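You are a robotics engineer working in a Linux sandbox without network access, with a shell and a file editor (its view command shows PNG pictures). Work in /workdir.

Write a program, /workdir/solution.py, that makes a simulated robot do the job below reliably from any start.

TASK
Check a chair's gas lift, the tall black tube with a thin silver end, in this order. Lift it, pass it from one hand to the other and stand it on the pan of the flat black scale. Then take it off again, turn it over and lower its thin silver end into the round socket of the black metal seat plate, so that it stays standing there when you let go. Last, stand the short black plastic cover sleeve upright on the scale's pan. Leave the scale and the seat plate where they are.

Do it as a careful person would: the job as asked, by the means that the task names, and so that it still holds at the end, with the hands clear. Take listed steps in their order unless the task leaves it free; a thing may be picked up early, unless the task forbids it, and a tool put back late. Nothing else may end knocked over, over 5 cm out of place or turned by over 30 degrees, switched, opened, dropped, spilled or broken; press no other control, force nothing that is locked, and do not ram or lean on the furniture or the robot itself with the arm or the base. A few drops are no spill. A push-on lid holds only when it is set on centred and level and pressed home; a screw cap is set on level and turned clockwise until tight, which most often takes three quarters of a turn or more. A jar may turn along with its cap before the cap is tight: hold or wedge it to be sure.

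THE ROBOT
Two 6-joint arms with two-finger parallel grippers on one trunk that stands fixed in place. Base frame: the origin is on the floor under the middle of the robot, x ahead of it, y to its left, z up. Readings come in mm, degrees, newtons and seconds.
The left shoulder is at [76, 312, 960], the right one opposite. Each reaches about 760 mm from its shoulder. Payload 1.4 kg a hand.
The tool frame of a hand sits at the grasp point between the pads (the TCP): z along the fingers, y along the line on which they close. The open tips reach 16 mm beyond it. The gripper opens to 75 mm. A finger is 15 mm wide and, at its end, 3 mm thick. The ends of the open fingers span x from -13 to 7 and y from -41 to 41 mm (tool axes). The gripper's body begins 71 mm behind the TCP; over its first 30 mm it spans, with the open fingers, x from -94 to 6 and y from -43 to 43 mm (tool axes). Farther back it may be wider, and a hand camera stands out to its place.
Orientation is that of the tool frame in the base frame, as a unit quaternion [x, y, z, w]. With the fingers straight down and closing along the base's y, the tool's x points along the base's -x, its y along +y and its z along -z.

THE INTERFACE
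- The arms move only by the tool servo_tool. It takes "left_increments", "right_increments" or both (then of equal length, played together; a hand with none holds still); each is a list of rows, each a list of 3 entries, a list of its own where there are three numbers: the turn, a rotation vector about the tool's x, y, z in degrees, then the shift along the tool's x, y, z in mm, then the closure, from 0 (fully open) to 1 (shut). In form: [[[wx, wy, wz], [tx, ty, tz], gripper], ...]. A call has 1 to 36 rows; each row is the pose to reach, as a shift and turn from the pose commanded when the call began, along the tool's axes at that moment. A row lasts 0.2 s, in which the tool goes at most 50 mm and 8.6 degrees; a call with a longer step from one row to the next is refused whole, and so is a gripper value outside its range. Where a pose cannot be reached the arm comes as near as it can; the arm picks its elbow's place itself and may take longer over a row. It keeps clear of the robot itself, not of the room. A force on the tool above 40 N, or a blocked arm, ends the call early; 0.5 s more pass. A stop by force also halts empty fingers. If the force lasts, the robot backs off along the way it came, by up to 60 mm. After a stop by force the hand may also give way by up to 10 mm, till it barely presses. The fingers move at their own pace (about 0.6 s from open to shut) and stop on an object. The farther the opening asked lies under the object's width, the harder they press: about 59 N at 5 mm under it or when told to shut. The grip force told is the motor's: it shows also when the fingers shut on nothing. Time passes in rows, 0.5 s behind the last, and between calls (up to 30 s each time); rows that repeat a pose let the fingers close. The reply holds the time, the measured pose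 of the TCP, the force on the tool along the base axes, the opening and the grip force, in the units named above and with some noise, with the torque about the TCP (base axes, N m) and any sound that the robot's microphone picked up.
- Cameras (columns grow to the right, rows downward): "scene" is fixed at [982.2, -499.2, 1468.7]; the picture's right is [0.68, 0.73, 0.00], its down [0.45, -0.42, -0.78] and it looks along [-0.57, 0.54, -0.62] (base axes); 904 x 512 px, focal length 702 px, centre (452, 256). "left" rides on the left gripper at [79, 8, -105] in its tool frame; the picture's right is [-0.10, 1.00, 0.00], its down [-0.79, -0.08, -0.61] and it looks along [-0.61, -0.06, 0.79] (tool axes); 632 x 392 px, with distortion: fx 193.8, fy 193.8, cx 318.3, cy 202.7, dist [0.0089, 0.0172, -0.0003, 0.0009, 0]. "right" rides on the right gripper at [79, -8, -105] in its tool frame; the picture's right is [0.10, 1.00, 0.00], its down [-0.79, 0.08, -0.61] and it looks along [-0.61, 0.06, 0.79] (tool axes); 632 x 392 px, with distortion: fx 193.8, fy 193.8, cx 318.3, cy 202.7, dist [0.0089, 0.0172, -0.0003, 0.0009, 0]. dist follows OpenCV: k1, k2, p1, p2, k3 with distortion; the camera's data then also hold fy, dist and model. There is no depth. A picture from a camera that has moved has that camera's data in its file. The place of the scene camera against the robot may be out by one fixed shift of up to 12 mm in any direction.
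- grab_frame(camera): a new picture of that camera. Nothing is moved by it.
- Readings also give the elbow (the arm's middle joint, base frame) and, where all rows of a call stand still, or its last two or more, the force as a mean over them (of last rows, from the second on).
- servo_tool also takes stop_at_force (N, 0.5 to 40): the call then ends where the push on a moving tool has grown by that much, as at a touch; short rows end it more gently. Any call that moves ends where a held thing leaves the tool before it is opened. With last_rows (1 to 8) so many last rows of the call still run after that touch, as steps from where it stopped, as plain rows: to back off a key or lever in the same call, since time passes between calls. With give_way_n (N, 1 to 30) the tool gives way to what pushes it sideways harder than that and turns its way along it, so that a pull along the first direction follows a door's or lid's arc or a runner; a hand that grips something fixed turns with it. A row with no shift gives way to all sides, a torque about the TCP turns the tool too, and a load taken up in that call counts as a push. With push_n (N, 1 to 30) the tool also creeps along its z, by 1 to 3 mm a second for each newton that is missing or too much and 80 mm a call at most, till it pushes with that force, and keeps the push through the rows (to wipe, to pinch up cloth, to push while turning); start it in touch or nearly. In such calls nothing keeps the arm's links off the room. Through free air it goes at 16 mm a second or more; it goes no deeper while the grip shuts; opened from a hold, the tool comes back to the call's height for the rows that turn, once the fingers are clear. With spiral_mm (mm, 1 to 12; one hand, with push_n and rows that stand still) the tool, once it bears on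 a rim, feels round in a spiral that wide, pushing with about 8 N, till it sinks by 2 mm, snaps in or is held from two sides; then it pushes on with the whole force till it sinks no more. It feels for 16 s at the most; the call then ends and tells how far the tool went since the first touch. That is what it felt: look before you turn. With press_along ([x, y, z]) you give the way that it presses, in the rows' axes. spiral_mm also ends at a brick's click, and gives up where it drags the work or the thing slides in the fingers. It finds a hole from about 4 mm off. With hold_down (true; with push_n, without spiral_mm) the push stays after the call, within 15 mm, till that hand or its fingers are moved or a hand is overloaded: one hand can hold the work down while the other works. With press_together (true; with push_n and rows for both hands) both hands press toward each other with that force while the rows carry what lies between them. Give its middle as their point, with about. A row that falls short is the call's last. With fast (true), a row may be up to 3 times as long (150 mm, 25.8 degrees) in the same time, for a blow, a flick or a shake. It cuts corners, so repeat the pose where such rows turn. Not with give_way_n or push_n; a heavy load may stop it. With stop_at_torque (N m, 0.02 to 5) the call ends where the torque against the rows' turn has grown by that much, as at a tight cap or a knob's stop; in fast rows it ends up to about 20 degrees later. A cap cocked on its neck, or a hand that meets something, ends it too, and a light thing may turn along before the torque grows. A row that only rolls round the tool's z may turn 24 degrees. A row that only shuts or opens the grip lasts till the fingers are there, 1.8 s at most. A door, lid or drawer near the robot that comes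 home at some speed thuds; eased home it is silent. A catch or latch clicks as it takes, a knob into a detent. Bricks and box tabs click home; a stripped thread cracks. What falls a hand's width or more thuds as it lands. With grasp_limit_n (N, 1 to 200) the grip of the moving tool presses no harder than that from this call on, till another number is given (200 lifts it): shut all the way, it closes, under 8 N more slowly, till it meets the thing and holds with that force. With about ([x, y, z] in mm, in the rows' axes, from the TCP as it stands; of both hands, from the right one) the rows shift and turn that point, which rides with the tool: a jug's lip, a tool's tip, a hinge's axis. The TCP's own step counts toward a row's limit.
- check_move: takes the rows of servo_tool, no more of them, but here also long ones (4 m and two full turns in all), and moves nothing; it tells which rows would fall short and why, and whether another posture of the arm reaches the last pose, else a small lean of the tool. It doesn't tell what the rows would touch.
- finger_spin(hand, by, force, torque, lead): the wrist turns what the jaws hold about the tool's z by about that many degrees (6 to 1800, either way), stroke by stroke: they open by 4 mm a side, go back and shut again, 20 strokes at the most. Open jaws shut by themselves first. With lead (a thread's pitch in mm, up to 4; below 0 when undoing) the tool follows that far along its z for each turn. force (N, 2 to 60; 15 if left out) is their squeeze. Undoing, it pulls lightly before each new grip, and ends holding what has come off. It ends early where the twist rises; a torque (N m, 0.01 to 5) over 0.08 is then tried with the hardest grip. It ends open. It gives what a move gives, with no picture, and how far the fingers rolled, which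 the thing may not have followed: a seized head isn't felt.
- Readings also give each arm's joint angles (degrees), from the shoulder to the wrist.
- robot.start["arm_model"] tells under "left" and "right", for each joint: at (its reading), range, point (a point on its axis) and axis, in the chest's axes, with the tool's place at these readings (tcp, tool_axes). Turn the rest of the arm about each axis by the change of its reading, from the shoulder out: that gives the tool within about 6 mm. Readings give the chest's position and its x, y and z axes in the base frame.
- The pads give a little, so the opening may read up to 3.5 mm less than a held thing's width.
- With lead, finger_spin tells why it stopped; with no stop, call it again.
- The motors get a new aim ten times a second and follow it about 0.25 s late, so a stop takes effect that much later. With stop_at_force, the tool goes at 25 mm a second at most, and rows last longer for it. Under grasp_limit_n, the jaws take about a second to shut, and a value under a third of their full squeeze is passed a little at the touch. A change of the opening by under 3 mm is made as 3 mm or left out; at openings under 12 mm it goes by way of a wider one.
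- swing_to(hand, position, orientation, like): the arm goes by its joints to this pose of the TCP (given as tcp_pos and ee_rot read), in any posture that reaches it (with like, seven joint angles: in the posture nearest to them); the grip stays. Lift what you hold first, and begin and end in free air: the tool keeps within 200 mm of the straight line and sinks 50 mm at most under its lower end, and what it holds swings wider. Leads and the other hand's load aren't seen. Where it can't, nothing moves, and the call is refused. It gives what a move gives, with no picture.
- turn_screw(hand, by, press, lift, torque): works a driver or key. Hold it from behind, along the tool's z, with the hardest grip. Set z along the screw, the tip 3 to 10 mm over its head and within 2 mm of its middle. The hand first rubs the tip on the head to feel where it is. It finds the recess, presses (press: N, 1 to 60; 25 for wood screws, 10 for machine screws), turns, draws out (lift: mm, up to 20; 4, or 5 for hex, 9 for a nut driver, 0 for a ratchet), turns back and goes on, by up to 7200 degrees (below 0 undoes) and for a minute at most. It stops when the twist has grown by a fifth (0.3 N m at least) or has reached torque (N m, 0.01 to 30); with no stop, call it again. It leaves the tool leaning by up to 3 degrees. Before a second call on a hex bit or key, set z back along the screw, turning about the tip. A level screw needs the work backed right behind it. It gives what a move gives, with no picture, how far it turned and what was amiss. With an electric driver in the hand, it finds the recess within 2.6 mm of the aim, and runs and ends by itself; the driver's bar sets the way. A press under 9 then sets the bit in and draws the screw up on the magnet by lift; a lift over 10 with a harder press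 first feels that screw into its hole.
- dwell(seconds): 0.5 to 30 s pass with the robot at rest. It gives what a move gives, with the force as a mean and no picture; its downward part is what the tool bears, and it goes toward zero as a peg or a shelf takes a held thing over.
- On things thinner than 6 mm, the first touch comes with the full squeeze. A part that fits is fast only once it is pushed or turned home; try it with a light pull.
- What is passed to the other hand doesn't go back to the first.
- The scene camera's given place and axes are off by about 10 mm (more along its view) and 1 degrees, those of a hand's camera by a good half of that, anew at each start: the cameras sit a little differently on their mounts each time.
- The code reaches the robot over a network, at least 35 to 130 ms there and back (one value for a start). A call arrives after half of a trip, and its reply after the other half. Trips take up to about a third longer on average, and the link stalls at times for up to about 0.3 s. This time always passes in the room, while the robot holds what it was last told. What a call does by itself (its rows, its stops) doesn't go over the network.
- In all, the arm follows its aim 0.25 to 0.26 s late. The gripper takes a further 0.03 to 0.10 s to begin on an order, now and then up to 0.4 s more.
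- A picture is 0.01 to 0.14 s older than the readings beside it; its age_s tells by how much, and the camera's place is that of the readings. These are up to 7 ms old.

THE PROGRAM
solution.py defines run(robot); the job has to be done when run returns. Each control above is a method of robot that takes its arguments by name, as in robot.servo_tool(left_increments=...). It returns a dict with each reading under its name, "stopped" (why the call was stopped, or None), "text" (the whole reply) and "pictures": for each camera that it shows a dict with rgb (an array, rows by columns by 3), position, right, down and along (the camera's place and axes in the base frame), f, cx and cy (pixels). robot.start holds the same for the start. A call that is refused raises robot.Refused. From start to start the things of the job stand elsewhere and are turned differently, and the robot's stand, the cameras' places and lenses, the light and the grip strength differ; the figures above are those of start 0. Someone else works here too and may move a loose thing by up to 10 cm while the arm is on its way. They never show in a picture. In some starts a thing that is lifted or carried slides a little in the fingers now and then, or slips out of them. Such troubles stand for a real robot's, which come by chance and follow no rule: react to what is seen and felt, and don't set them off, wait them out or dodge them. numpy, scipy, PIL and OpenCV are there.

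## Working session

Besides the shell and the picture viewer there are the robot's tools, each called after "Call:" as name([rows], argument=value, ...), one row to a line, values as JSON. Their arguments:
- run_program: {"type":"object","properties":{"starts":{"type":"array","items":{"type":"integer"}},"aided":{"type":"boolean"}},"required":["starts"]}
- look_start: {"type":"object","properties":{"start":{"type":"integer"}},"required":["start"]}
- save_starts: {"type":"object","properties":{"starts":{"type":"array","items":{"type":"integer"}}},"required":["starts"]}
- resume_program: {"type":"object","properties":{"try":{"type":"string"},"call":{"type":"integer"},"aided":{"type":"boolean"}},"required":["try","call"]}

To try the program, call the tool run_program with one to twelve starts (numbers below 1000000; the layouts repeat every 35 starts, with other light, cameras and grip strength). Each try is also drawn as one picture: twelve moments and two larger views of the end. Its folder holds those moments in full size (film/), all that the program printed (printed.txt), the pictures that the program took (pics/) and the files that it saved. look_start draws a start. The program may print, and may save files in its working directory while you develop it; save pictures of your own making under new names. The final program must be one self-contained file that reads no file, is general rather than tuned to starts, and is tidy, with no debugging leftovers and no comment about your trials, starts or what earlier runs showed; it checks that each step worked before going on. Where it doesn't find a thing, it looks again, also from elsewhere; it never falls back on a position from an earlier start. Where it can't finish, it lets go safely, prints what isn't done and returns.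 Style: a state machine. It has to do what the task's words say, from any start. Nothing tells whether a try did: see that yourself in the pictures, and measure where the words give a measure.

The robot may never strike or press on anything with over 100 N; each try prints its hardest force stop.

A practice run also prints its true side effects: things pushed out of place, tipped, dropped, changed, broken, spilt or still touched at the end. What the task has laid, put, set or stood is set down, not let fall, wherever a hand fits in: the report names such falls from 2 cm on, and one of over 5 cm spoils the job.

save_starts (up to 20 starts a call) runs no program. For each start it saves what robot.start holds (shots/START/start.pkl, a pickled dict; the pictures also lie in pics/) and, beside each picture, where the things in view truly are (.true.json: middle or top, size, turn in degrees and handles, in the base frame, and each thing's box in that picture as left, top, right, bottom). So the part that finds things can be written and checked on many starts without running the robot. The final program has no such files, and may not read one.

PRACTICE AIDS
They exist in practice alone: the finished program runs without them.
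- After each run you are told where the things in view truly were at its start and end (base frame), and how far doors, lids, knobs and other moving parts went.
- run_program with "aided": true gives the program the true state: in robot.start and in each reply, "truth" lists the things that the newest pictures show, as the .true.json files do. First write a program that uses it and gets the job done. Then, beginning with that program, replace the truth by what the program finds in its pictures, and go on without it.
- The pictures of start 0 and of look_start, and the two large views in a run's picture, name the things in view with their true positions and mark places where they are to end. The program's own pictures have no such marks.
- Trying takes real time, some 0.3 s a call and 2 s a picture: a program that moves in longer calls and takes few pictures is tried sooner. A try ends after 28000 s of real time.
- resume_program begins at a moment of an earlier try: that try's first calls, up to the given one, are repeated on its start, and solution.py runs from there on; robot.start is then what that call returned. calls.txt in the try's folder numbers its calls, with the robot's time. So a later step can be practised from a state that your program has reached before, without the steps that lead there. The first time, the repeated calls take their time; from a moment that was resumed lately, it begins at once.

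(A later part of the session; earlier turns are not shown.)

```bash
cd /workdir; ls; wc -l src/*.py dev/*.py; cat dev/mk.sh; cat src/a_geom.py
```

```text
__pycache__
dev
pics
runs
shots
solution.py
src
src_old
src_v2
start0
   165 src/a_geom.py
   194 src/b_shapes.py
   309 src/c_vision.py
   227 src/d_arm.py
   226 src/e_world.py
   166 src/f_plan.py
   171 src/g_hands.py
   198 src/h_job.py
    65 dev/b_shapes_base.py
    12 dev/base.py
    17 dev/cal1.py
    24 dev/ctl.py
     6 dev/ctl2.py
    22 dev/det1.py
    30 dev/e1.py
    22 dev/e1b.py
    70 dev/e2.py
    62 dev/e3.py
    22 dev/efit.py
    20 dev/feas.py
    11 dev/feas2.py
    27 dev/feas3.py
    12 dev/fit1.py
    60 dev/fit2.py
    49 dev/fit3.py
    31 dev/fit4.py
    47 dev/fit5.py
    56 dev/hooks.py
    24 dev/kin0.py
    12 dev/ld.py
     9 dev/mock.py
    22 dev/rec.py
    24 dev/replay.py
    14 dev/rows.py
    52 dev/shapes0.py
     3 dev/sub.py
     6 dev/t1.py
    12 dev/t2.py
     5 dev/t3.py
    10 dev/t4.py
     6 dev/t5.py
    14 dev/t6.py
    22 dev/t7.py
    14 dev/t8.py
     9 dev/tools_list.py
    11 dev/top.py
  2590 total
cd /workdir; (cat src/[a-h]_*.py dev/rec.py; sed -n '/^def draw/,$p' dev/shapes0.py; cat dev/hooks.py "$@") > solution.py; python3 -m py_compile solution.py
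import numpy as np
import cv2
from scipy.spatial.transform import Rotation

UP = np.array([0.0, 0.0, 1.0])


# ---------------------------------------------------------------- geometry

def unit(v):
    v = np.asarray(v, float)
    return v / np.maximum(np.linalg.norm(v, axis=-1, keepdims=True), 1e-12)


def rot(vec):
    """Rotation matrix of a rotation vector in degrees."""
    return cv2.Rodrigues(np.radians(np.asarray(vec, float)).reshape(3, 1))[0]


def rotvec(R):
    """Rotation vector, in degrees, of a rotation matrix."""
    return np.degrees(Rotation.from_matrix(R).as_rotvec())


def turn_about(axis, angle):
    """Rotation matrices about a base axis (0, 1, 2) for an array of angles in degrees."""
    a = np.radians(np.asarray(angle, float))
    i, j = (axis + 1) % 3, (axis + 2) % 3
    R = np.zeros(a.shape + (3, 3))
    R[..., axis, axis] = 1
    R[..., i, i] = R[..., j, j] = np.cos(a)
    R[..., j, i] = np.sin(a)
    R[..., i, j] = -np.sin(a)
    return R


def align(a, b):
    """The smallest rotation that takes direction a to direction b."""
    a, b = unit(a), unit(b)
    c = np.cross(a, b)
    return rot(unit(c) * np.degrees(np.arctan2(np.linalg.norm(c), a @ b)))


def angle_between(a, b):
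    return float(np.degrees(np.arccos(np.clip(unit(a) @ unit(b), -1, 1))))


def pose(R=None, p=None):
    T = np.eye(4)
    if R is not None:
        T[:3, :3] = R
    if p is not None:
        T[:3, 3] = p
    return T


def inverse(T):
    return pose(T[:3, :3].T, -T[:3, :3].T @ T[:3, 3])


def apply(T, points):
    return np.asarray(points, float) @ T[:3, :3].T + T[:3, 3]


def shifted(T, by):
    return pose(T[:3, :3], T[:3, 3] + by)


def turned(T, R, about):
    """T turned by R (base axes) about a point."""
    return pose(R @ T[:3, :3], about + R @ (T[:3, 3] - about))


def blend(A, B, s):
    R = A[:3, :3] @ rot(s * rotvec(A[:3, :3].T @ B[:3, :3]))
    return pose(R, A[:3, 3] + s * (B[:3, 3] - A[:3, 3]))


def gap_between(A, B):
    """Distance and angle between two poses."""
    return np.linalg.norm(A[:3, 3] - B[:3, 3]), np.linalg.norm(rotvec(A[:3, :3].T @ B[:3, :3]))


LEVEL = np.array([[0.0, 0, 1], [0, 1, 0], [-1, 0, 0]])


def tool_axes(heading, dip, roll=0.0):
    """Tool axes with the fingers toward a heading and dipped; at roll 0 the camera hangs below."""
    return turn_about(2, heading) @ turn_about(1, dip) @ turn_about(0, roll) @ LEVEL


class Kinematics:
    """Closed-form kinematics of one arm.

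    A posture is [yaw, shoulder, elbow, wrist pitch, wrist yaw, roll] in degrees; at zero the
    upper arm stands upright and the forearm and the fingers point ahead."""

    JOINTS = [0, 1, 3, 4, 5, 6]
    ZERO = np.array([0.0, 0, 90, 0, 90, 0])
    LEAST_BEND = np.radians(10)

    def __init__(self, model, chest):
        at, points, axes, ranges = (np.array(model[k], float)[self.JOINTS]
                                    for k in ("at", "point", "axis", "range"))
        T, P, A = np.eye(4), [], []
        for i in range(6):
            P.append(apply(T, points[i]))
            A.append(T[:3, :3] @ axes[i])
            T = T @ turned(np.eye(4), rot(unit(axes[i]) * (self.ZERO[i] - at[i])), points[i])
        tcp = apply(T, model["tcp"])
        self.sign = np.sign([A[0][2], A[1][1], A[2][1], A[3][1], A[4][2], A[5][0]])
        self.low, self.high = np.sort((ranges - self.ZERO[:, None]) * self.sign[:, None], axis=1).T
        self.foot = np.array([P[0][0], P[0][1], P[1][2]]) + chest
        self.out = P[1][0] - P[0][0]
        self.upper = P[2][2] - P[1][2]
        fore = P[3] - P[2]
        self.fore = np.hypot(fore[0], fore[2])
        self.crank = np.degrees(np.arctan2(fore[2], fore[0]))
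        self.wrist = P[4][0] - P[3][0]
        self.hand = np.array([P[5][2] - tcp[2], 0, tcp[0] - P[4][0]])

    def posture(self, readings):
        return (np.array(readings, float)[self.JOINTS] - self.ZERO) * self.sign

    def chain(self, q):
        """Shoulder, elbow, wrist pitch and wrist yaw points, the wrist link's axes, the tool pose."""
        q = np.asarray(q, float)
        yaw = turn_about(2, q[..., 0])
        shoulder = self.foot + yaw[..., 0] * self.out
        elbow = shoulder + (yaw @ turn_about(1, q[..., 1]))[..., 2] * self.upper
        pitch = elbow + (yaw @ turn_about(1, q[..., 1] + q[..., 2] - self.crank))[..., 0] * self.fore
        link = yaw @ turn_about(1, q[..., 1:4].sum(-1))
        centre = pitch + link[..., 0] * self.wrist
        T = np.zeros(q.shape[:-1] + (4, 4))
        T[..., :3, :3] = link @ turn_about(2, q[..., 4]) @ turn_about(0, q[..., 5]) @ LEVEL
        T[..., :3, 3] = centre + T[..., :3, :3] @ self.hand
        T[..., 3, 3] = 1
        return shoulder, elbow, pitch, centre, link, T

    def forward(self, q):
        return self.chain(q)[-1]

    def solve(self, T):
        """Elbow-up postures for tool poses, and by how many mm each pose is out of reach."""
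        R = T[..., :3, :3]
        centre = T[..., :3, 3] - R @ self.hand - self.foot
        yaw = np.degrees(np.arctan2(centre[..., 1], centre[..., 0]))
        M = turn_about(2, -yaw) @ R @ LEVEL.T
        dip = np.arctan2(-M[..., 2, 0], M[..., 0, 0])
        side = np.degrees(np.arcsin(np.clip(M[..., 1, 0], -1, 1)))
        roll = np.degrees(np.arctan2(-M[..., 1, 2], M[..., 1, 1]))
        r = np.hypot(centre[..., 0], centre[..., 1]) - self.out - self.wrist * np.cos(dip)
        h = centre[..., 2] + self.wrist * np.sin(dip)
        d = np.hypot(r, h)
        cosine = (d * d - self.upper ** 2 - self.fore ** 2) / (2 * self.upper * self.fore)
        bend = np.arccos(np.clip(cosine, -1, np.cos(self.LEAST_BEND)))
        across, along = self.fore * np.sin(bend), self.upper + self.fore * np.cos(bend)
        shoulder = np.degrees(np.arctan2(r, h) - np.arctan2(across, along))
        elbow = np.degrees(bend) - 90 + self.crank
        q = np.stack([yaw, shoulder, elbow, np.degrees(dip) - shoulder - elbow, side, roll], -1)
        return q, np.abs(d - np.hypot(across, along))

    def slack(self, q):
        """Degrees left to the nearest joint limit."""
        return np.minimum(q - self.low, self.high - q).min(-1)
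```

```bash
cd /workdir; cat src/b_shapes.py; cat src/c_vision.py
```

```text
# ---------------------------------------------------------------- the parts (mm, origin under their middle)

TABLE = 715.0


def rounded_box(width, length, corner, centre=(0, 0), step=2.0):
    """Points round a rounded rectangle and their outward normals, in the plane z = 0."""
    points, normals = [], []
    half = np.array([width, length]) / 2 - corner
    for k, sign in enumerate(((1, 1), (-1, 1), (-1, -1), (1, -1))):
        a = np.radians(90 * k + np.arange(0.5, max(int(corner * 1.6 / step), 1)) * 90 / max(int(corner * 1.6 / step), 1))
        arc = np.c_[np.cos(a), np.sin(a)]
        n = np.array([-np.sin(k * np.pi / 2), np.cos(k * np.pi / 2)])
        count = max(int(2 * half[k % 2] / step), 1)
        run = (np.arange(0.5, count) * 2 * half[k % 2] / count)[:, None] * [-n[1], n[0]]
        points += [half * sign + corner * arc, half * sign + corner * n + run]
        normals += [arc, np.tile(n, (count, 1))]
    points, normals = np.concatenate(points) + centre, np.concatenate(normals)
    return np.c_[points, 0 * points[:, 0]], np.c_[normals, 0 * points[:, 0]]


def slab_outline(rim, bottom, top, eye):
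    """The silhouette of an upright prism: its lower edge where it faces the eye, else its upper."""
    points, normals = rim
    facing = ((eye - points) * normals).sum(1) > 0
    return points + np.where(facing, bottom, top)[:, None] * UP, np.cross(UP, normals), normals


def lathe_outline(profile, eye, step=2.0):
    """The silhouette of a body turned about z, from its (radius, height) corners bottom up."""
    profile = np.array(profile, float)
    runs = np.diff(profile, axis=0)
    faces = np.r_[[[0, -1]], unit(runs)[:, ::-1] * [1, -1], [[0, 1]]]
    toward, away = np.arctan2(eye[1], eye[0]), np.hypot(eye[0], eye[1])
    parts = []
    for (r, z), below, above in zip(profile, faces, faces[1:]):
        if below[0] * above[1] - below[1] * above[0] > 0.3:
            a = toward + np.arange(0, 2 * np.pi, step / r)
            radial = np.c_[np.cos(a), np.sin(a), 0 * a]
            sight = np.c_[away * np.cos(a - toward) - r, 0 * a + eye[2] - z]
            on = radial[(sight @ below) * (sight @ above) < 0]
            mean = unit(below + above)
            parts.append((r * on + z * UP, np.cross(UP, on), mean[0] * on + mean[1] * UP))
    for start, run, face in zip(profile, runs, faces[1:]):
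        cosine = (start[0] - face[1] * (eye[2] - start[1]) / max(face[0], 1e-6)) / away
        if abs(cosine) < 1 and run[1] > 2 * step:
            line = start + np.arange(step / 2, run[1], step)[:, None] / run[1] * run
            for a in toward + np.arccos(cosine) * np.array([-1, 1]):
                radial = np.array([np.cos(a), np.sin(a), 0])
                parts.append((line[:, :1] * radial + line[:, 1:] * UP,
                              np.tile(unit(run[0] * radial + run[1] * UP), (len(line), 1)), np.tile(radial, (len(line), 1))))
    return joined(parts)


def joined(parts):
    return tuple(np.concatenate(column) for column in zip(*parts))


def unhidden(outline, eye, capsules):
    """The outline without the points that have one of the capsules in front of or behind them."""
    far = eye + 2 * (outline[0] - eye)
    keep = (segment_distance(eye, far[:, None], capsules[:, :3], capsules[:, 3:6]) > capsules[:, 6]).all(1)
    return tuple(column[keep] for column in outline)


def only(outline, keep):
    return tuple(column[keep] for column in outline)


def grid_of(xs, ys, zs):
    return np.stack(np.meshgrid(xs, ys, zs), -1).reshape(-1, 3).astype(float)


class Shape:
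    """A body's outline for a given eye, capsules round its bulk, and points on its black faces.

    An outline is three arrays: points, tangents, and directions toward the brighter side."""

    capsules = np.zeros((0, 7))
    black = np.zeros((0, 3))
    slab = None
    BALANCE = 0.0
    either_way = False

    def rough_outline(self, eye):
        return self.outline(eye)


class Lift(Shape):
    name = "gas lift"
    LENGTH, TUBE, RADIUS, ROD = 290.0, 191.0, 24.8, 14.0
    WEIGHT, BALANCE, SQUEEZE = 9.3, 118.0, 200
    capsules = np.array([[0, 0, 18, 0, 0, 176, 26], [0, 0, 205, 0, 0, 280, 15.0]])
    black = grid_of([0], [0], np.arange(20, 170, 10))

    def outline(self, eye):
        tube = lathe_outline([(21.8, 0), (self.RADIUS, 30), (self.RADIUS, self.TUBE)], eye)
        return unhidden(tube, eye, np.array([[0, 0, 200, 0, 0, 280, 17.0]]))


class Rod(Shape):
    """The lift's thin end mirrors the room, so its edges may be lighter or darker."""

    either_way = True

    def outline(self, eye):
        rod = lathe_outline([(Lift.ROD, Lift.TUBE + 8), (Lift.ROD, Lift.LENGTH)], eye)
        return unhidden(only(rod, rod[0][:, 2] > Lift.TUBE + 8.5), eye, Lift.capsules[:1])


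class Cover(Shape):
    name = "cover sleeve"
    RADIUS, WALL, LENGTH = 33.3, 62.0, 77.0
    WEIGHT, BALANCE, SQUEEZE = 0.6, 35.0, 14
    capsules = np.array([[0, 0, 26, 0, 0, 51, 39.0]])
    black = grid_of([-12, 12], [-12, 12], [20, 38, 56])

    def outline(self, eye):
        return lathe_outline([(self.RADIUS, 0), (self.RADIUS, self.WALL), (27.8, self.LENGTH)], eye)


class Scale(Shape):
    name = "scale"
    HEIGHT, PAN, PAN_SIZE = 18.0, np.array([0, 18.0, 18.0]), np.array([146.0, 140.0])
    RIM = rounded_box(170, 220, 22)
    slab = np.array([85.0, 110.0, HEIGHT])
    DISPLAY = rounded_box(60, 24, 0.5, (0, -86.2))
    black = grid_of([-65, -22, 22, 65], [-55, -10, 35, 75], [18])

    def rough_outline(self, eye):
        return slab_outline(self.RIM, 0, self.HEIGHT, eye)

    def outline(self, eye):
        rim = slab_outline(self.RIM, 0, self.HEIGHT - 1, eye)
        display = slab_outline((self.DISPLAY[0], -self.DISPLAY[1]), self.HEIGHT, self.HEIGHT, eye)
        return joined([only(rim, (unit(eye - rim[0]) * rim[2]).sum(1) < -0.08), display])


class Plate(Shape):
    name = "seat plate"
    SOCKET, RIM_HEIGHT, FLOOR_HEIGHT = np.array([0, -45.0, 0]), 62.0, 31.0
    RIM = rounded_box(184, 264, 20)
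    slab = np.array([92.0, 132.0, 3.0])
    HANDLE, BORE = rounded_box(62, 32, 5, (201, -45)), rounded_box(28.02, 28.02, 14, SOCKET[:2])
    SLOTS = [rounded_box(9, 22, 0.5, (x, y)) for x in (-68, 68) for y in (-110, 110)]
    capsules = np.array([[0, 52, 38, 0, 52, 45, 35], [0, -45, 35, 0, -45, 45, 27],
                         [-18, -65, 14, -18, 65, 14, 22], [18, -65, 14, 18, 65, 14, 22],
                         [35, -45, 16, 170, -45, 30, 8], [178, -52, 33, 225, -52, 37, 11], [178, -38, 33, 225, -38, 37, 11.0]])
    black = grid_of([-75, -55, 55, 75], [-85, -15, 40, 85], [2])

    def rough_outline(self, eye):
        return slab_outline(self.RIM, 0, 2.5, eye)

    def outline(self, eye):
        slots = [slab_outline((points, -normals), 0, 2.5, eye) for points, normals in self.SLOTS]
        return joined([unhidden(joined([self.rough_outline(eye)] + slots), eye, self.capsules),
                       unhidden(slab_outline(self.HANDLE, 30, 39, eye), eye, self.capsules[[0, 1, 4]]),
                       unhidden(slab_outline(self.BORE, self.RIM_HEIGHT, self.RIM_HEIGHT, eye), eye, self.capsules[:1])])


class Chest(Shape):
    """The robot's own cross beam, in the base frame: it pins the scene camera to the robot."""

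    LOW, HIGH = np.array([-79, -432.9, 794.3]), np.array([162.5, 432.9, 858.0])

    def outline(self, eye):
        size, middle = self.HIGH - self.LOW, (self.HIGH + self.LOW) / 2
        return slab_outline(rounded_box(size[0], size[1], 1, middle[:2], step=8), self.LOW[2], self.HIGH[2], eye)


class Fingers(Shape):
    """The fingers as the hand's own camera sees them, in the tool frame."""

    INNER = np.array([[5, 0, 14.2], [-4.5, 0, 14.3], [-16.8, 0, 0.7], [-43.2, 0, -40]])
    OUTER = np.array([[6.3, 2.7, 14.2], [8.3, 6.4, -15.6], [10.3, 16.3, -45]])
    BULK = np.r_[INNER, OUTER, [[7, 0, 16], [-62, 0, -68], [12, 22, -55], [12, 24, -72], [12, 0, -72], [-50, 24, -72]]]
    BODY = grid_of([-94, 12], [-48, 48], [-104, -62])
    either_way = True

    def __init__(self, gap):
        self.gap = gap

    def sides(self, points):
        return [(points + [0, self.gap / 2, 0]) * [1, side, 1] for side in (-1, 1)]

    def outline(self, eye):
        parts = []
        for line, side in zip(self.sides(self.INNER) + self.sides(self.OUTER), (1.0, -1.0, -1.0, 1.0)):
            for a, b in zip(line, line[1:]):
                s = np.arange(0.5, np.linalg.norm(b - a), 1.3)[:, None]
                parts.append((a + s * unit(b - a), np.tile(unit(b - a), (len(s), 1)), np.tile([0, side, 0], (len(s), 1))))
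        return joined(parts)


# ---------------------------------------------------------------- fitting outlines to pictures

EDGE_BIAS = np.array([0.5, 0.15, 0.15])


class Node:
    """A pose with a Gaussian prior, riding on a parent.

    The columns of root are the one-sigma ways it may deviate: a shift in mm, then a turn in
    degrees about its own origin, both in the parent's axes."""

    def __init__(self, mean, root=None, parent=None, shape=None):
        self.parent, self.shape = parent, shape
        self.reset(mean, np.zeros((6, 0)) if root is None else root)

    def reset(self, mean, root):
        self.mean, self.root = mean, root
        self.z, self.covariance = np.zeros(root.shape[1]), np.eye(root.shape[1])

    def commit(self, drift):
        """Make the fitted pose the prior, with its doubt and a drift (a root) on top."""
        variances, ways = np.linalg.eigh(self.root @ self.covariance @ self.root.T + drift @ drift.T)
        keep = variances > 1e-8
        self.reset(self.local(), ways[:, keep] * np.sqrt(variances[keep]))

    def measured(self, point, height, sigma):
        """Take in that a point which rides on this node is at some height."""
        h = self.motion(point[None])[0, 2]
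        gain = self.covariance @ h / (h @ self.covariance @ h + sigma ** 2)
        self.z, self.covariance = self.z + gain * (height - point[2]), self.covariance - np.outer(gain, h @ self.covariance)

    def local(self):
        d = self.root @ self.z
        return pose(rot(d[3:]) @ self.mean[:3, :3], self.mean[:3, 3] + d[:3])

    def world(self):
        return self.local() if self.parent is None else self.parent.world() @ self.local()

    def rides_on(self, other):
        return self is other or (self.parent is not None and self.parent.rides_on(other))

    def motion(self, points):
        """How points that ride on this node move with each of its unknowns."""
        axes = np.eye(3) if self.parent is None else self.parent.world()[:3, :3]
        shift, turn = axes @ self.root[:3], np.radians(axes @ self.root[3:])
        arm = points - self.world()[:3, 3]
        return shift + np.cross(turn.T[None], arm[:, None]).transpose(0, 2, 1)


def spread(*sigmas, about=(0, 0, 0)):
    """A prior's root from the sigmas of x, y, z and of three turns about a point; zero locks one."""
    root = np.diag(np.array(sigmas, float))
    root[:3, 3:] = np.cross(about, np.radians(root[3:, 3:]).T).T
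    return root[:, np.array(sigmas) > 0]


def segment_distance(a, b, c, d):
    """Distances between segments ab and cd (broadcast)."""
    u, v, w = b - a, d - c, a - c
    uu, vv = np.maximum((u * u).sum(-1), 1e-9), np.maximum((v * v).sum(-1), 1e-9)
    uv, uw, vw = (u * v).sum(-1), (u * w).sum(-1), (v * w).sum(-1)
    s = np.clip((uv * vw - vv * uw) / np.maximum(uu * vv - uv * uv, 1e-6), 0, 1)
    t = np.clip((uv * s + vw) / vv, 0, 1)
    s = np.clip((uv * t - uw) / uu, 0, 1)
    return np.linalg.norm(w + s[..., None] * u - t[..., None] * v, axis=-1)


def moved_capsules(T, capsules):
    """Capsules are rows of two end points and a radius."""
    return np.c_[apply(T, capsules[:, :3]), apply(T, capsules[:, 3:6]), capsules[:, 6]]


class View:
    """One picture, the node of its camera and what is known to stand in the way."""

    BINS = 24

    def __init__(self, picture, node, blockers=None):
        self.node, self.rgb = node, np.asarray(picture["rgb"])[..., :3]
        self.blockers = np.zeros((0, 7)) if blockers is None else blockers
        self.focal = np.array([picture["f"], picture.get("fy", picture["f"])], float)
        self.centre = np.array([picture["cx"], picture["cy"]], float) - 0.5
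        self.dist = np.array(picture.get("dist", np.zeros(5)), float)
        grey = self.rgb.astype(np.float32) @ np.float32([0.5, 0.4, 0.1])
        self.grey, self.light = cv2.GaussianBlur(grey, (0, 0), 0.6), cv2.GaussianBlur(grey ** 2, (0, 0), 0.6)
        self.size = np.array(self.grey.shape[::-1])
        self.clear = np.zeros(self.grey.shape, np.uint8)
        self.clear[3:-3, 3:-3] = 1
        self.maps = {}

    def eye(self):
        return self.node.world()[:3, 3]

    def pixels(self, local):
        """Pixels of points given in the camera's axes."""
        xy = np.clip(local[..., :2] / np.maximum(local[..., 2:], 1e-3), -4, 4)
        if self.dist.any():
            k1, k2, p1, p2, k3 = self.dist
            x, y = xy[..., 0], xy[..., 1]
            r = x * x + y * y
            xy = np.stack([x * k + 2 * p1 * x * y + p2 * (r + 2 * x * x),
                           y * k + 2 * p2 * x * y + p1 * (r + 2 * y * y)], -1)
        return np.where(local[..., 2:] > 5, xy * self.focal + self.centre, -1e4)

    def project(self, points):
        return self.pixels(apply(inverse(self.node.world()), points))

    def index(self, uv):
        ij = np.clip(np.rint(uv), 0, self.size - 1).astype(np.intp)
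        return ij[..., 1], ij[..., 0]

    def sees(self, points, blockers=None):
        """Which points lie in the picture with nothing known in front of them."""
        seen = self.clear[self.index(self.project(points))] > 0
        caps = self.blockers if blockers is None else np.r_[self.blockers, blockers]
        if len(caps) and seen.any():
            d = segment_distance(self.eye(), points[seen][:, None], caps[:, :3], caps[:, 3:6])
            seen[seen] = (d > caps[:, 6]).all(1)
        return seen

    def normals(self, points, tangents, outward):
        """Pixels of outline points and the outline's outward normals in the picture."""
        uv = self.project(points)
        t = unit(self.project(points + 0.2 * tangents) - uv)
        n = np.stack([t[..., 1], -t[..., 0]], -1)
        return uv, n * np.sign((n * (self.project(points + 0.2 * outward) - uv)).sum(-1, keepdims=True))

    def bins(self, normals):
        return np.rint(np.arctan2(normals[..., 1], normals[..., 0]) / (2 * np.pi) * self.BINS).astype(int) % self.BINS

    def edge_map(self, reach):
        """For each direction, how near each pixel is to an edge that gets brighter that way."""
        if reach not in self.maps:
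            level = np.log(cv2.GaussianBlur(self.grey, (0, 0), 0.7) + 25)
            gx, gy = (cv2.Sobel(level, cv2.CV_32F, *d) / 8 for d in ((1, 0), (0, 1)))
            size = np.hypot(gx, gy) + 1e-6
            strength = size ** 2 / (size ** 2 + 0.07 ** 2)
            disc = cv2.getStructuringElement(cv2.MORPH_ELLIPSE, (2 * reach - 1,) * 2)
            layers = []
            for a in np.arange(self.BINS) * 2 * np.pi / self.BINS:
                match = np.exp(14 * ((gx * np.float32(np.cos(a)) + gy * np.float32(np.sin(a))) / size - 1))
                layer = cv2.dilate(cv2.GaussianBlur(strength * match, (0, 0), 0.8), disc)
                layers.append((cv2.GaussianBlur(layer, (0, 0), 0.6 * reach) * 255).astype(np.uint8) * self.clear)
            self.maps[reach] = np.array(layers)
        return self.maps[reach]

    def find_edges(self, uv, n, reach, either=False):
        """Offsets along the normals to the likeliest edge within reach, and how clear each is."""
        steps = np.arange(-reach - 1, reach + 1.1, 0.5)
        line = uv[:, None] + steps[:, None] * n[:, None]
        side = np.stack([-n[:, 1], n[:, 0]], -1)[:, None]
        profile = sum(cv2.remap(self.light, (line + k * side).astype(np.float32), None, cv2.INTER_LINEAR,
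                                borderMode=cv2.BORDER_REPLICATE) for k in (-1, 0, 1)) / 3
        slope = profile[:, 2:] - profile[:, :-2]
        slope = np.abs(slope) if either else slope
        contrast = 0.6 * slope / (profile[:, 1:-1] + 1500)
        mid = slope[:, 1:-1]
        peak = (mid >= slope[:, :-2]) & (mid > slope[:, 2:]) & (mid > 0)
        clarity = contrast[:, 1:-1] ** 2 / (contrast[:, 1:-1] ** 2 + 0.07 ** 2) * peak
        best = (clarity * np.exp(-0.4 * (steps[2:-2] / reach) ** 2)).argmax(1)
        i = np.arange(len(uv))
        a, b, c = slope[i, best], slope[i, best + 1], slope[i, best + 2]
        fine = np.clip(0.5 * (a - c) / np.minimum(a - 2 * b + c, -1e-6), -0.5, 0.5)
        return steps[2:-2][best] + 0.5 * fine, clarity[i, best]


class Sighting:
    """The outline of one body in one view."""

    def __init__(self, view, body, others=()):
        self.view, self.body, self.others = view, body, [o for o in others if o is not body]

    def trace(self):
        """Work out which outline points should show, about two pixels apart."""
        view, T = self.view, self.body.world()
        local, tangents, outward = self.body.shape.outline(apply(inverse(T), view.eye()))
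        points, tangents = apply(T, local), tangents @ T[:3, :3].T
        uv, n = view.normals(points, tangents, outward @ T[:3, :3].T)
        if isinstance(self.body.shape, Fingers):
            keep = np.ones(len(uv), bool)
        else:
            keep = view.sees(points, np.concatenate(
                [np.zeros((0, 7))] + [moved_capsules(o.world(), o.shape.capsules) for o in self.others]))
        cells = (np.floor(uv / 2.5) @ [1, 4096]) * 8 + view.bins(n) // 4
        keep &= np.isin(np.arange(len(uv)), np.unique(cells, return_index=True)[1])
        self.local, self.uv, self.n = local[keep], uv[keep], n[keep]
        return len(self.local)

    def measure(self, reach):
        self.edge, self.clarity = np.zeros((0, 2)), np.zeros(0)
        if self.trace():
            offset, self.clarity = self.view.find_edges(self.uv, self.n, reach, self.body.shape.either_way)
            self.edge = self.uv + offset[:, None] * self.n

    def flow(self, nodes):
        """Pixels of the outline points and how they move with the unknowns of the nodes."""
        points = apply(self.body.world(), self.local)
        uv = self.view.project(points[None] + 0.1 * np.eye(4, 3, -1)[:, None])
        slope = (uv[1:] - uv[0]).transpose(1, 2, 0) / 0.1
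        parts = [(int(self.body.rides_on(k)) - int(self.view.node.rides_on(k))) for k in nodes]
        return uv[0], np.concatenate([sign * slope @ k.motion(points) if sign else np.zeros((len(points), 2, len(k.z)))
                                      for sign, k in zip(parts, nodes)], 2)

    def support(self):
        """How many outline points lie on an edge, and how many should show."""
        self.measure(2)
        miss = np.linalg.norm(self.edge - self.uv, axis=1)
        return float((np.minimum(self.clarity * 2, 1) * np.exp(-0.5 * (miss / 0.8) ** 2)).sum()), len(miss)


def support(sightings):
    """The share of the visible outline that lies on edges, and the number of such points."""
    hits, count = np.sum([s.support() for s in sightings] + [(0, 0)], axis=0)
    return hits / max(count, 1), hits


def advance(nodes, step):
    for node in nodes:
        node.z, step = node.z + step[:len(node.z)], step[len(node.z):]


def refine(sightings, nodes, reaches=(5, 3, 2, 2)):
    """Pull the nodes onto the edges; each is left with the covariance of its unknowns.

    A whole outline may look swollen or shifted by a part of a pixel, and that is allowed for."""
    for reach in reaches:
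        for s in sightings:
            s.measure(reach)
        for _ in range(3):
            z = np.concatenate([k.z for k in nodes])
            H, g = np.eye(len(z)), -z
            for s in sightings:
                if len(s.local):
                    uv, flow = s.flow(nodes)
                    J, miss = np.einsum("ni,nik->nk", s.n, flow), ((s.edge - uv) * s.n).sum(1)
                    w = s.clarity / (1 + (miss / (0.35 * reach)) ** 2) ** 2 / (0.35 * reach) ** 2
                    bias = EDGE_BIAS * np.c_[np.ones(len(w)), s.n]
                    both = np.c_[J, miss].T * w
                    sums = both @ np.c_[J, miss] - both @ bias @ np.linalg.solve((bias.T * w) @ bias + np.eye(3), (both @ bias).T)
                    H, g = H + sums[:-1, :-1], g + sums[:-1, -1]
            advance(nodes, np.linalg.solve(H, g))
    covariance, ends = np.linalg.inv(H), np.cumsum([len(k.z) for k in nodes])
    for node, end in zip(nodes, ends):
        node.covariance = covariance[end - len(node.z):end, end - len(node.z):end]


def search(sightings, nodes, rounds=((4, 1.0), (4, 0.45), (2, 0.25), (2, 0.1)), tries=2500):
    """Look through the nodes' priors for where the outlines lie best on edges."""
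    random = np.random.default_rng(0)
    for reach, width in rounds:
        live = [s for s in sightings if s.trace()]
        if not live:
            return
        z = np.concatenate([k.z for k in nodes])
        steps = random.normal(size=(tries, len(z))) * width * random.uniform(0.3, 1.3, (tries, 1))
        steps[0] = 0
        score = -0.5 * ((z + steps) ** 2).sum(1)
        for s in live:
            stride = len(s.local) // 90 + 1
            uv, flow = (a[::stride] for a in s.flow(nodes))
            rows, cols = s.view.index(uv + (flow @ steps.T).transpose(2, 0, 1))
            score += s.view.edge_map(reach)[s.view.bins(s.n[::stride]), rows, cols].sum(1) * stride / 255
        advance(nodes, steps[score.argmax()])


def blackness(view, body):
    """The share of a body's black faces that is clearly darker than the table round it."""
    T = body.world()
    points = apply(T, body.shape.black)
    points = points[view.sees(points)]
    ring = turn_about(2, np.arange(0, 360, 10))[:, :, 0] * np.tile([120, 200], 18)[:, None] + [T[0, 3], T[1, 3], TABLE]
    ring = ring[view.sees(ring)]
    if len(points) == 0 or len(ring) == 0:
        return 0.0
    table = np.percentile(view.grey[view.index(view.project(ring))], 65)
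    return float(np.mean(view.grey[view.index(view.project(points))] < 0.7 * table))


def scan(view, shape, rests, area, ground, count=8, step=8.0, tile=128.0):
    """The places where the shape's outline best meets edges.

    rests are the poses to try at each spot; ground gives the spots' heights, nan where there is no room."""
    to_camera, edges, found = inverse(view.node.world()), view.edge_map(4), []
    offsets = grid_of(*[np.arange(-tile / 2, tile / 2, step)] * 2, [0])
    for centre in grid_of(np.arange(area[0], area[1], tile) + tile / 2, np.arange(area[2], area[3], tile) + tile / 2, [TABLE]):
        rise = ground(centre + offsets) - TABLE
        spots = (offsets + rise[:, None] * UP)[np.isfinite(rise)]
        if len(spots) == 0 or not view.sees(centre + 1.5 * offsets[::7] + 20 * UP).any():
            continue
        for rest in rests:
            T = shifted(rest, centre)
            outline = shape.rough_outline(apply(inverse(T), view.eye()))
            points, tangents, outward = only(outline, np.linspace(0, len(outline[0]) - 1, 40).astype(int))
            points = apply(T, points)
            bins = view.bins(view.normals(points, tangents @ T[:3, :3].T, outward @ T[:3, :3].T)[1])
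            local = apply(to_camera, points).astype(np.float32) + (spots @ to_camera[:3, :3].T).astype(np.float32)[:, None]
            rows, cols = view.index(view.pixels(local))
            score = edges[bins, rows, cols].sum(1) / np.maximum(view.clear[rows, cols].sum(1), 28)
            found.append((score.max(), shifted(T, spots[score.argmax()])))
    best = []
    for _, T in sorted(found, key=lambda f: -f[0]):
        if all(d > 30 or a > 20 for d, a in (gap_between(T, B) for B in best)):
            best.append(T)
        if len(best) == count:
            break
    return best
```

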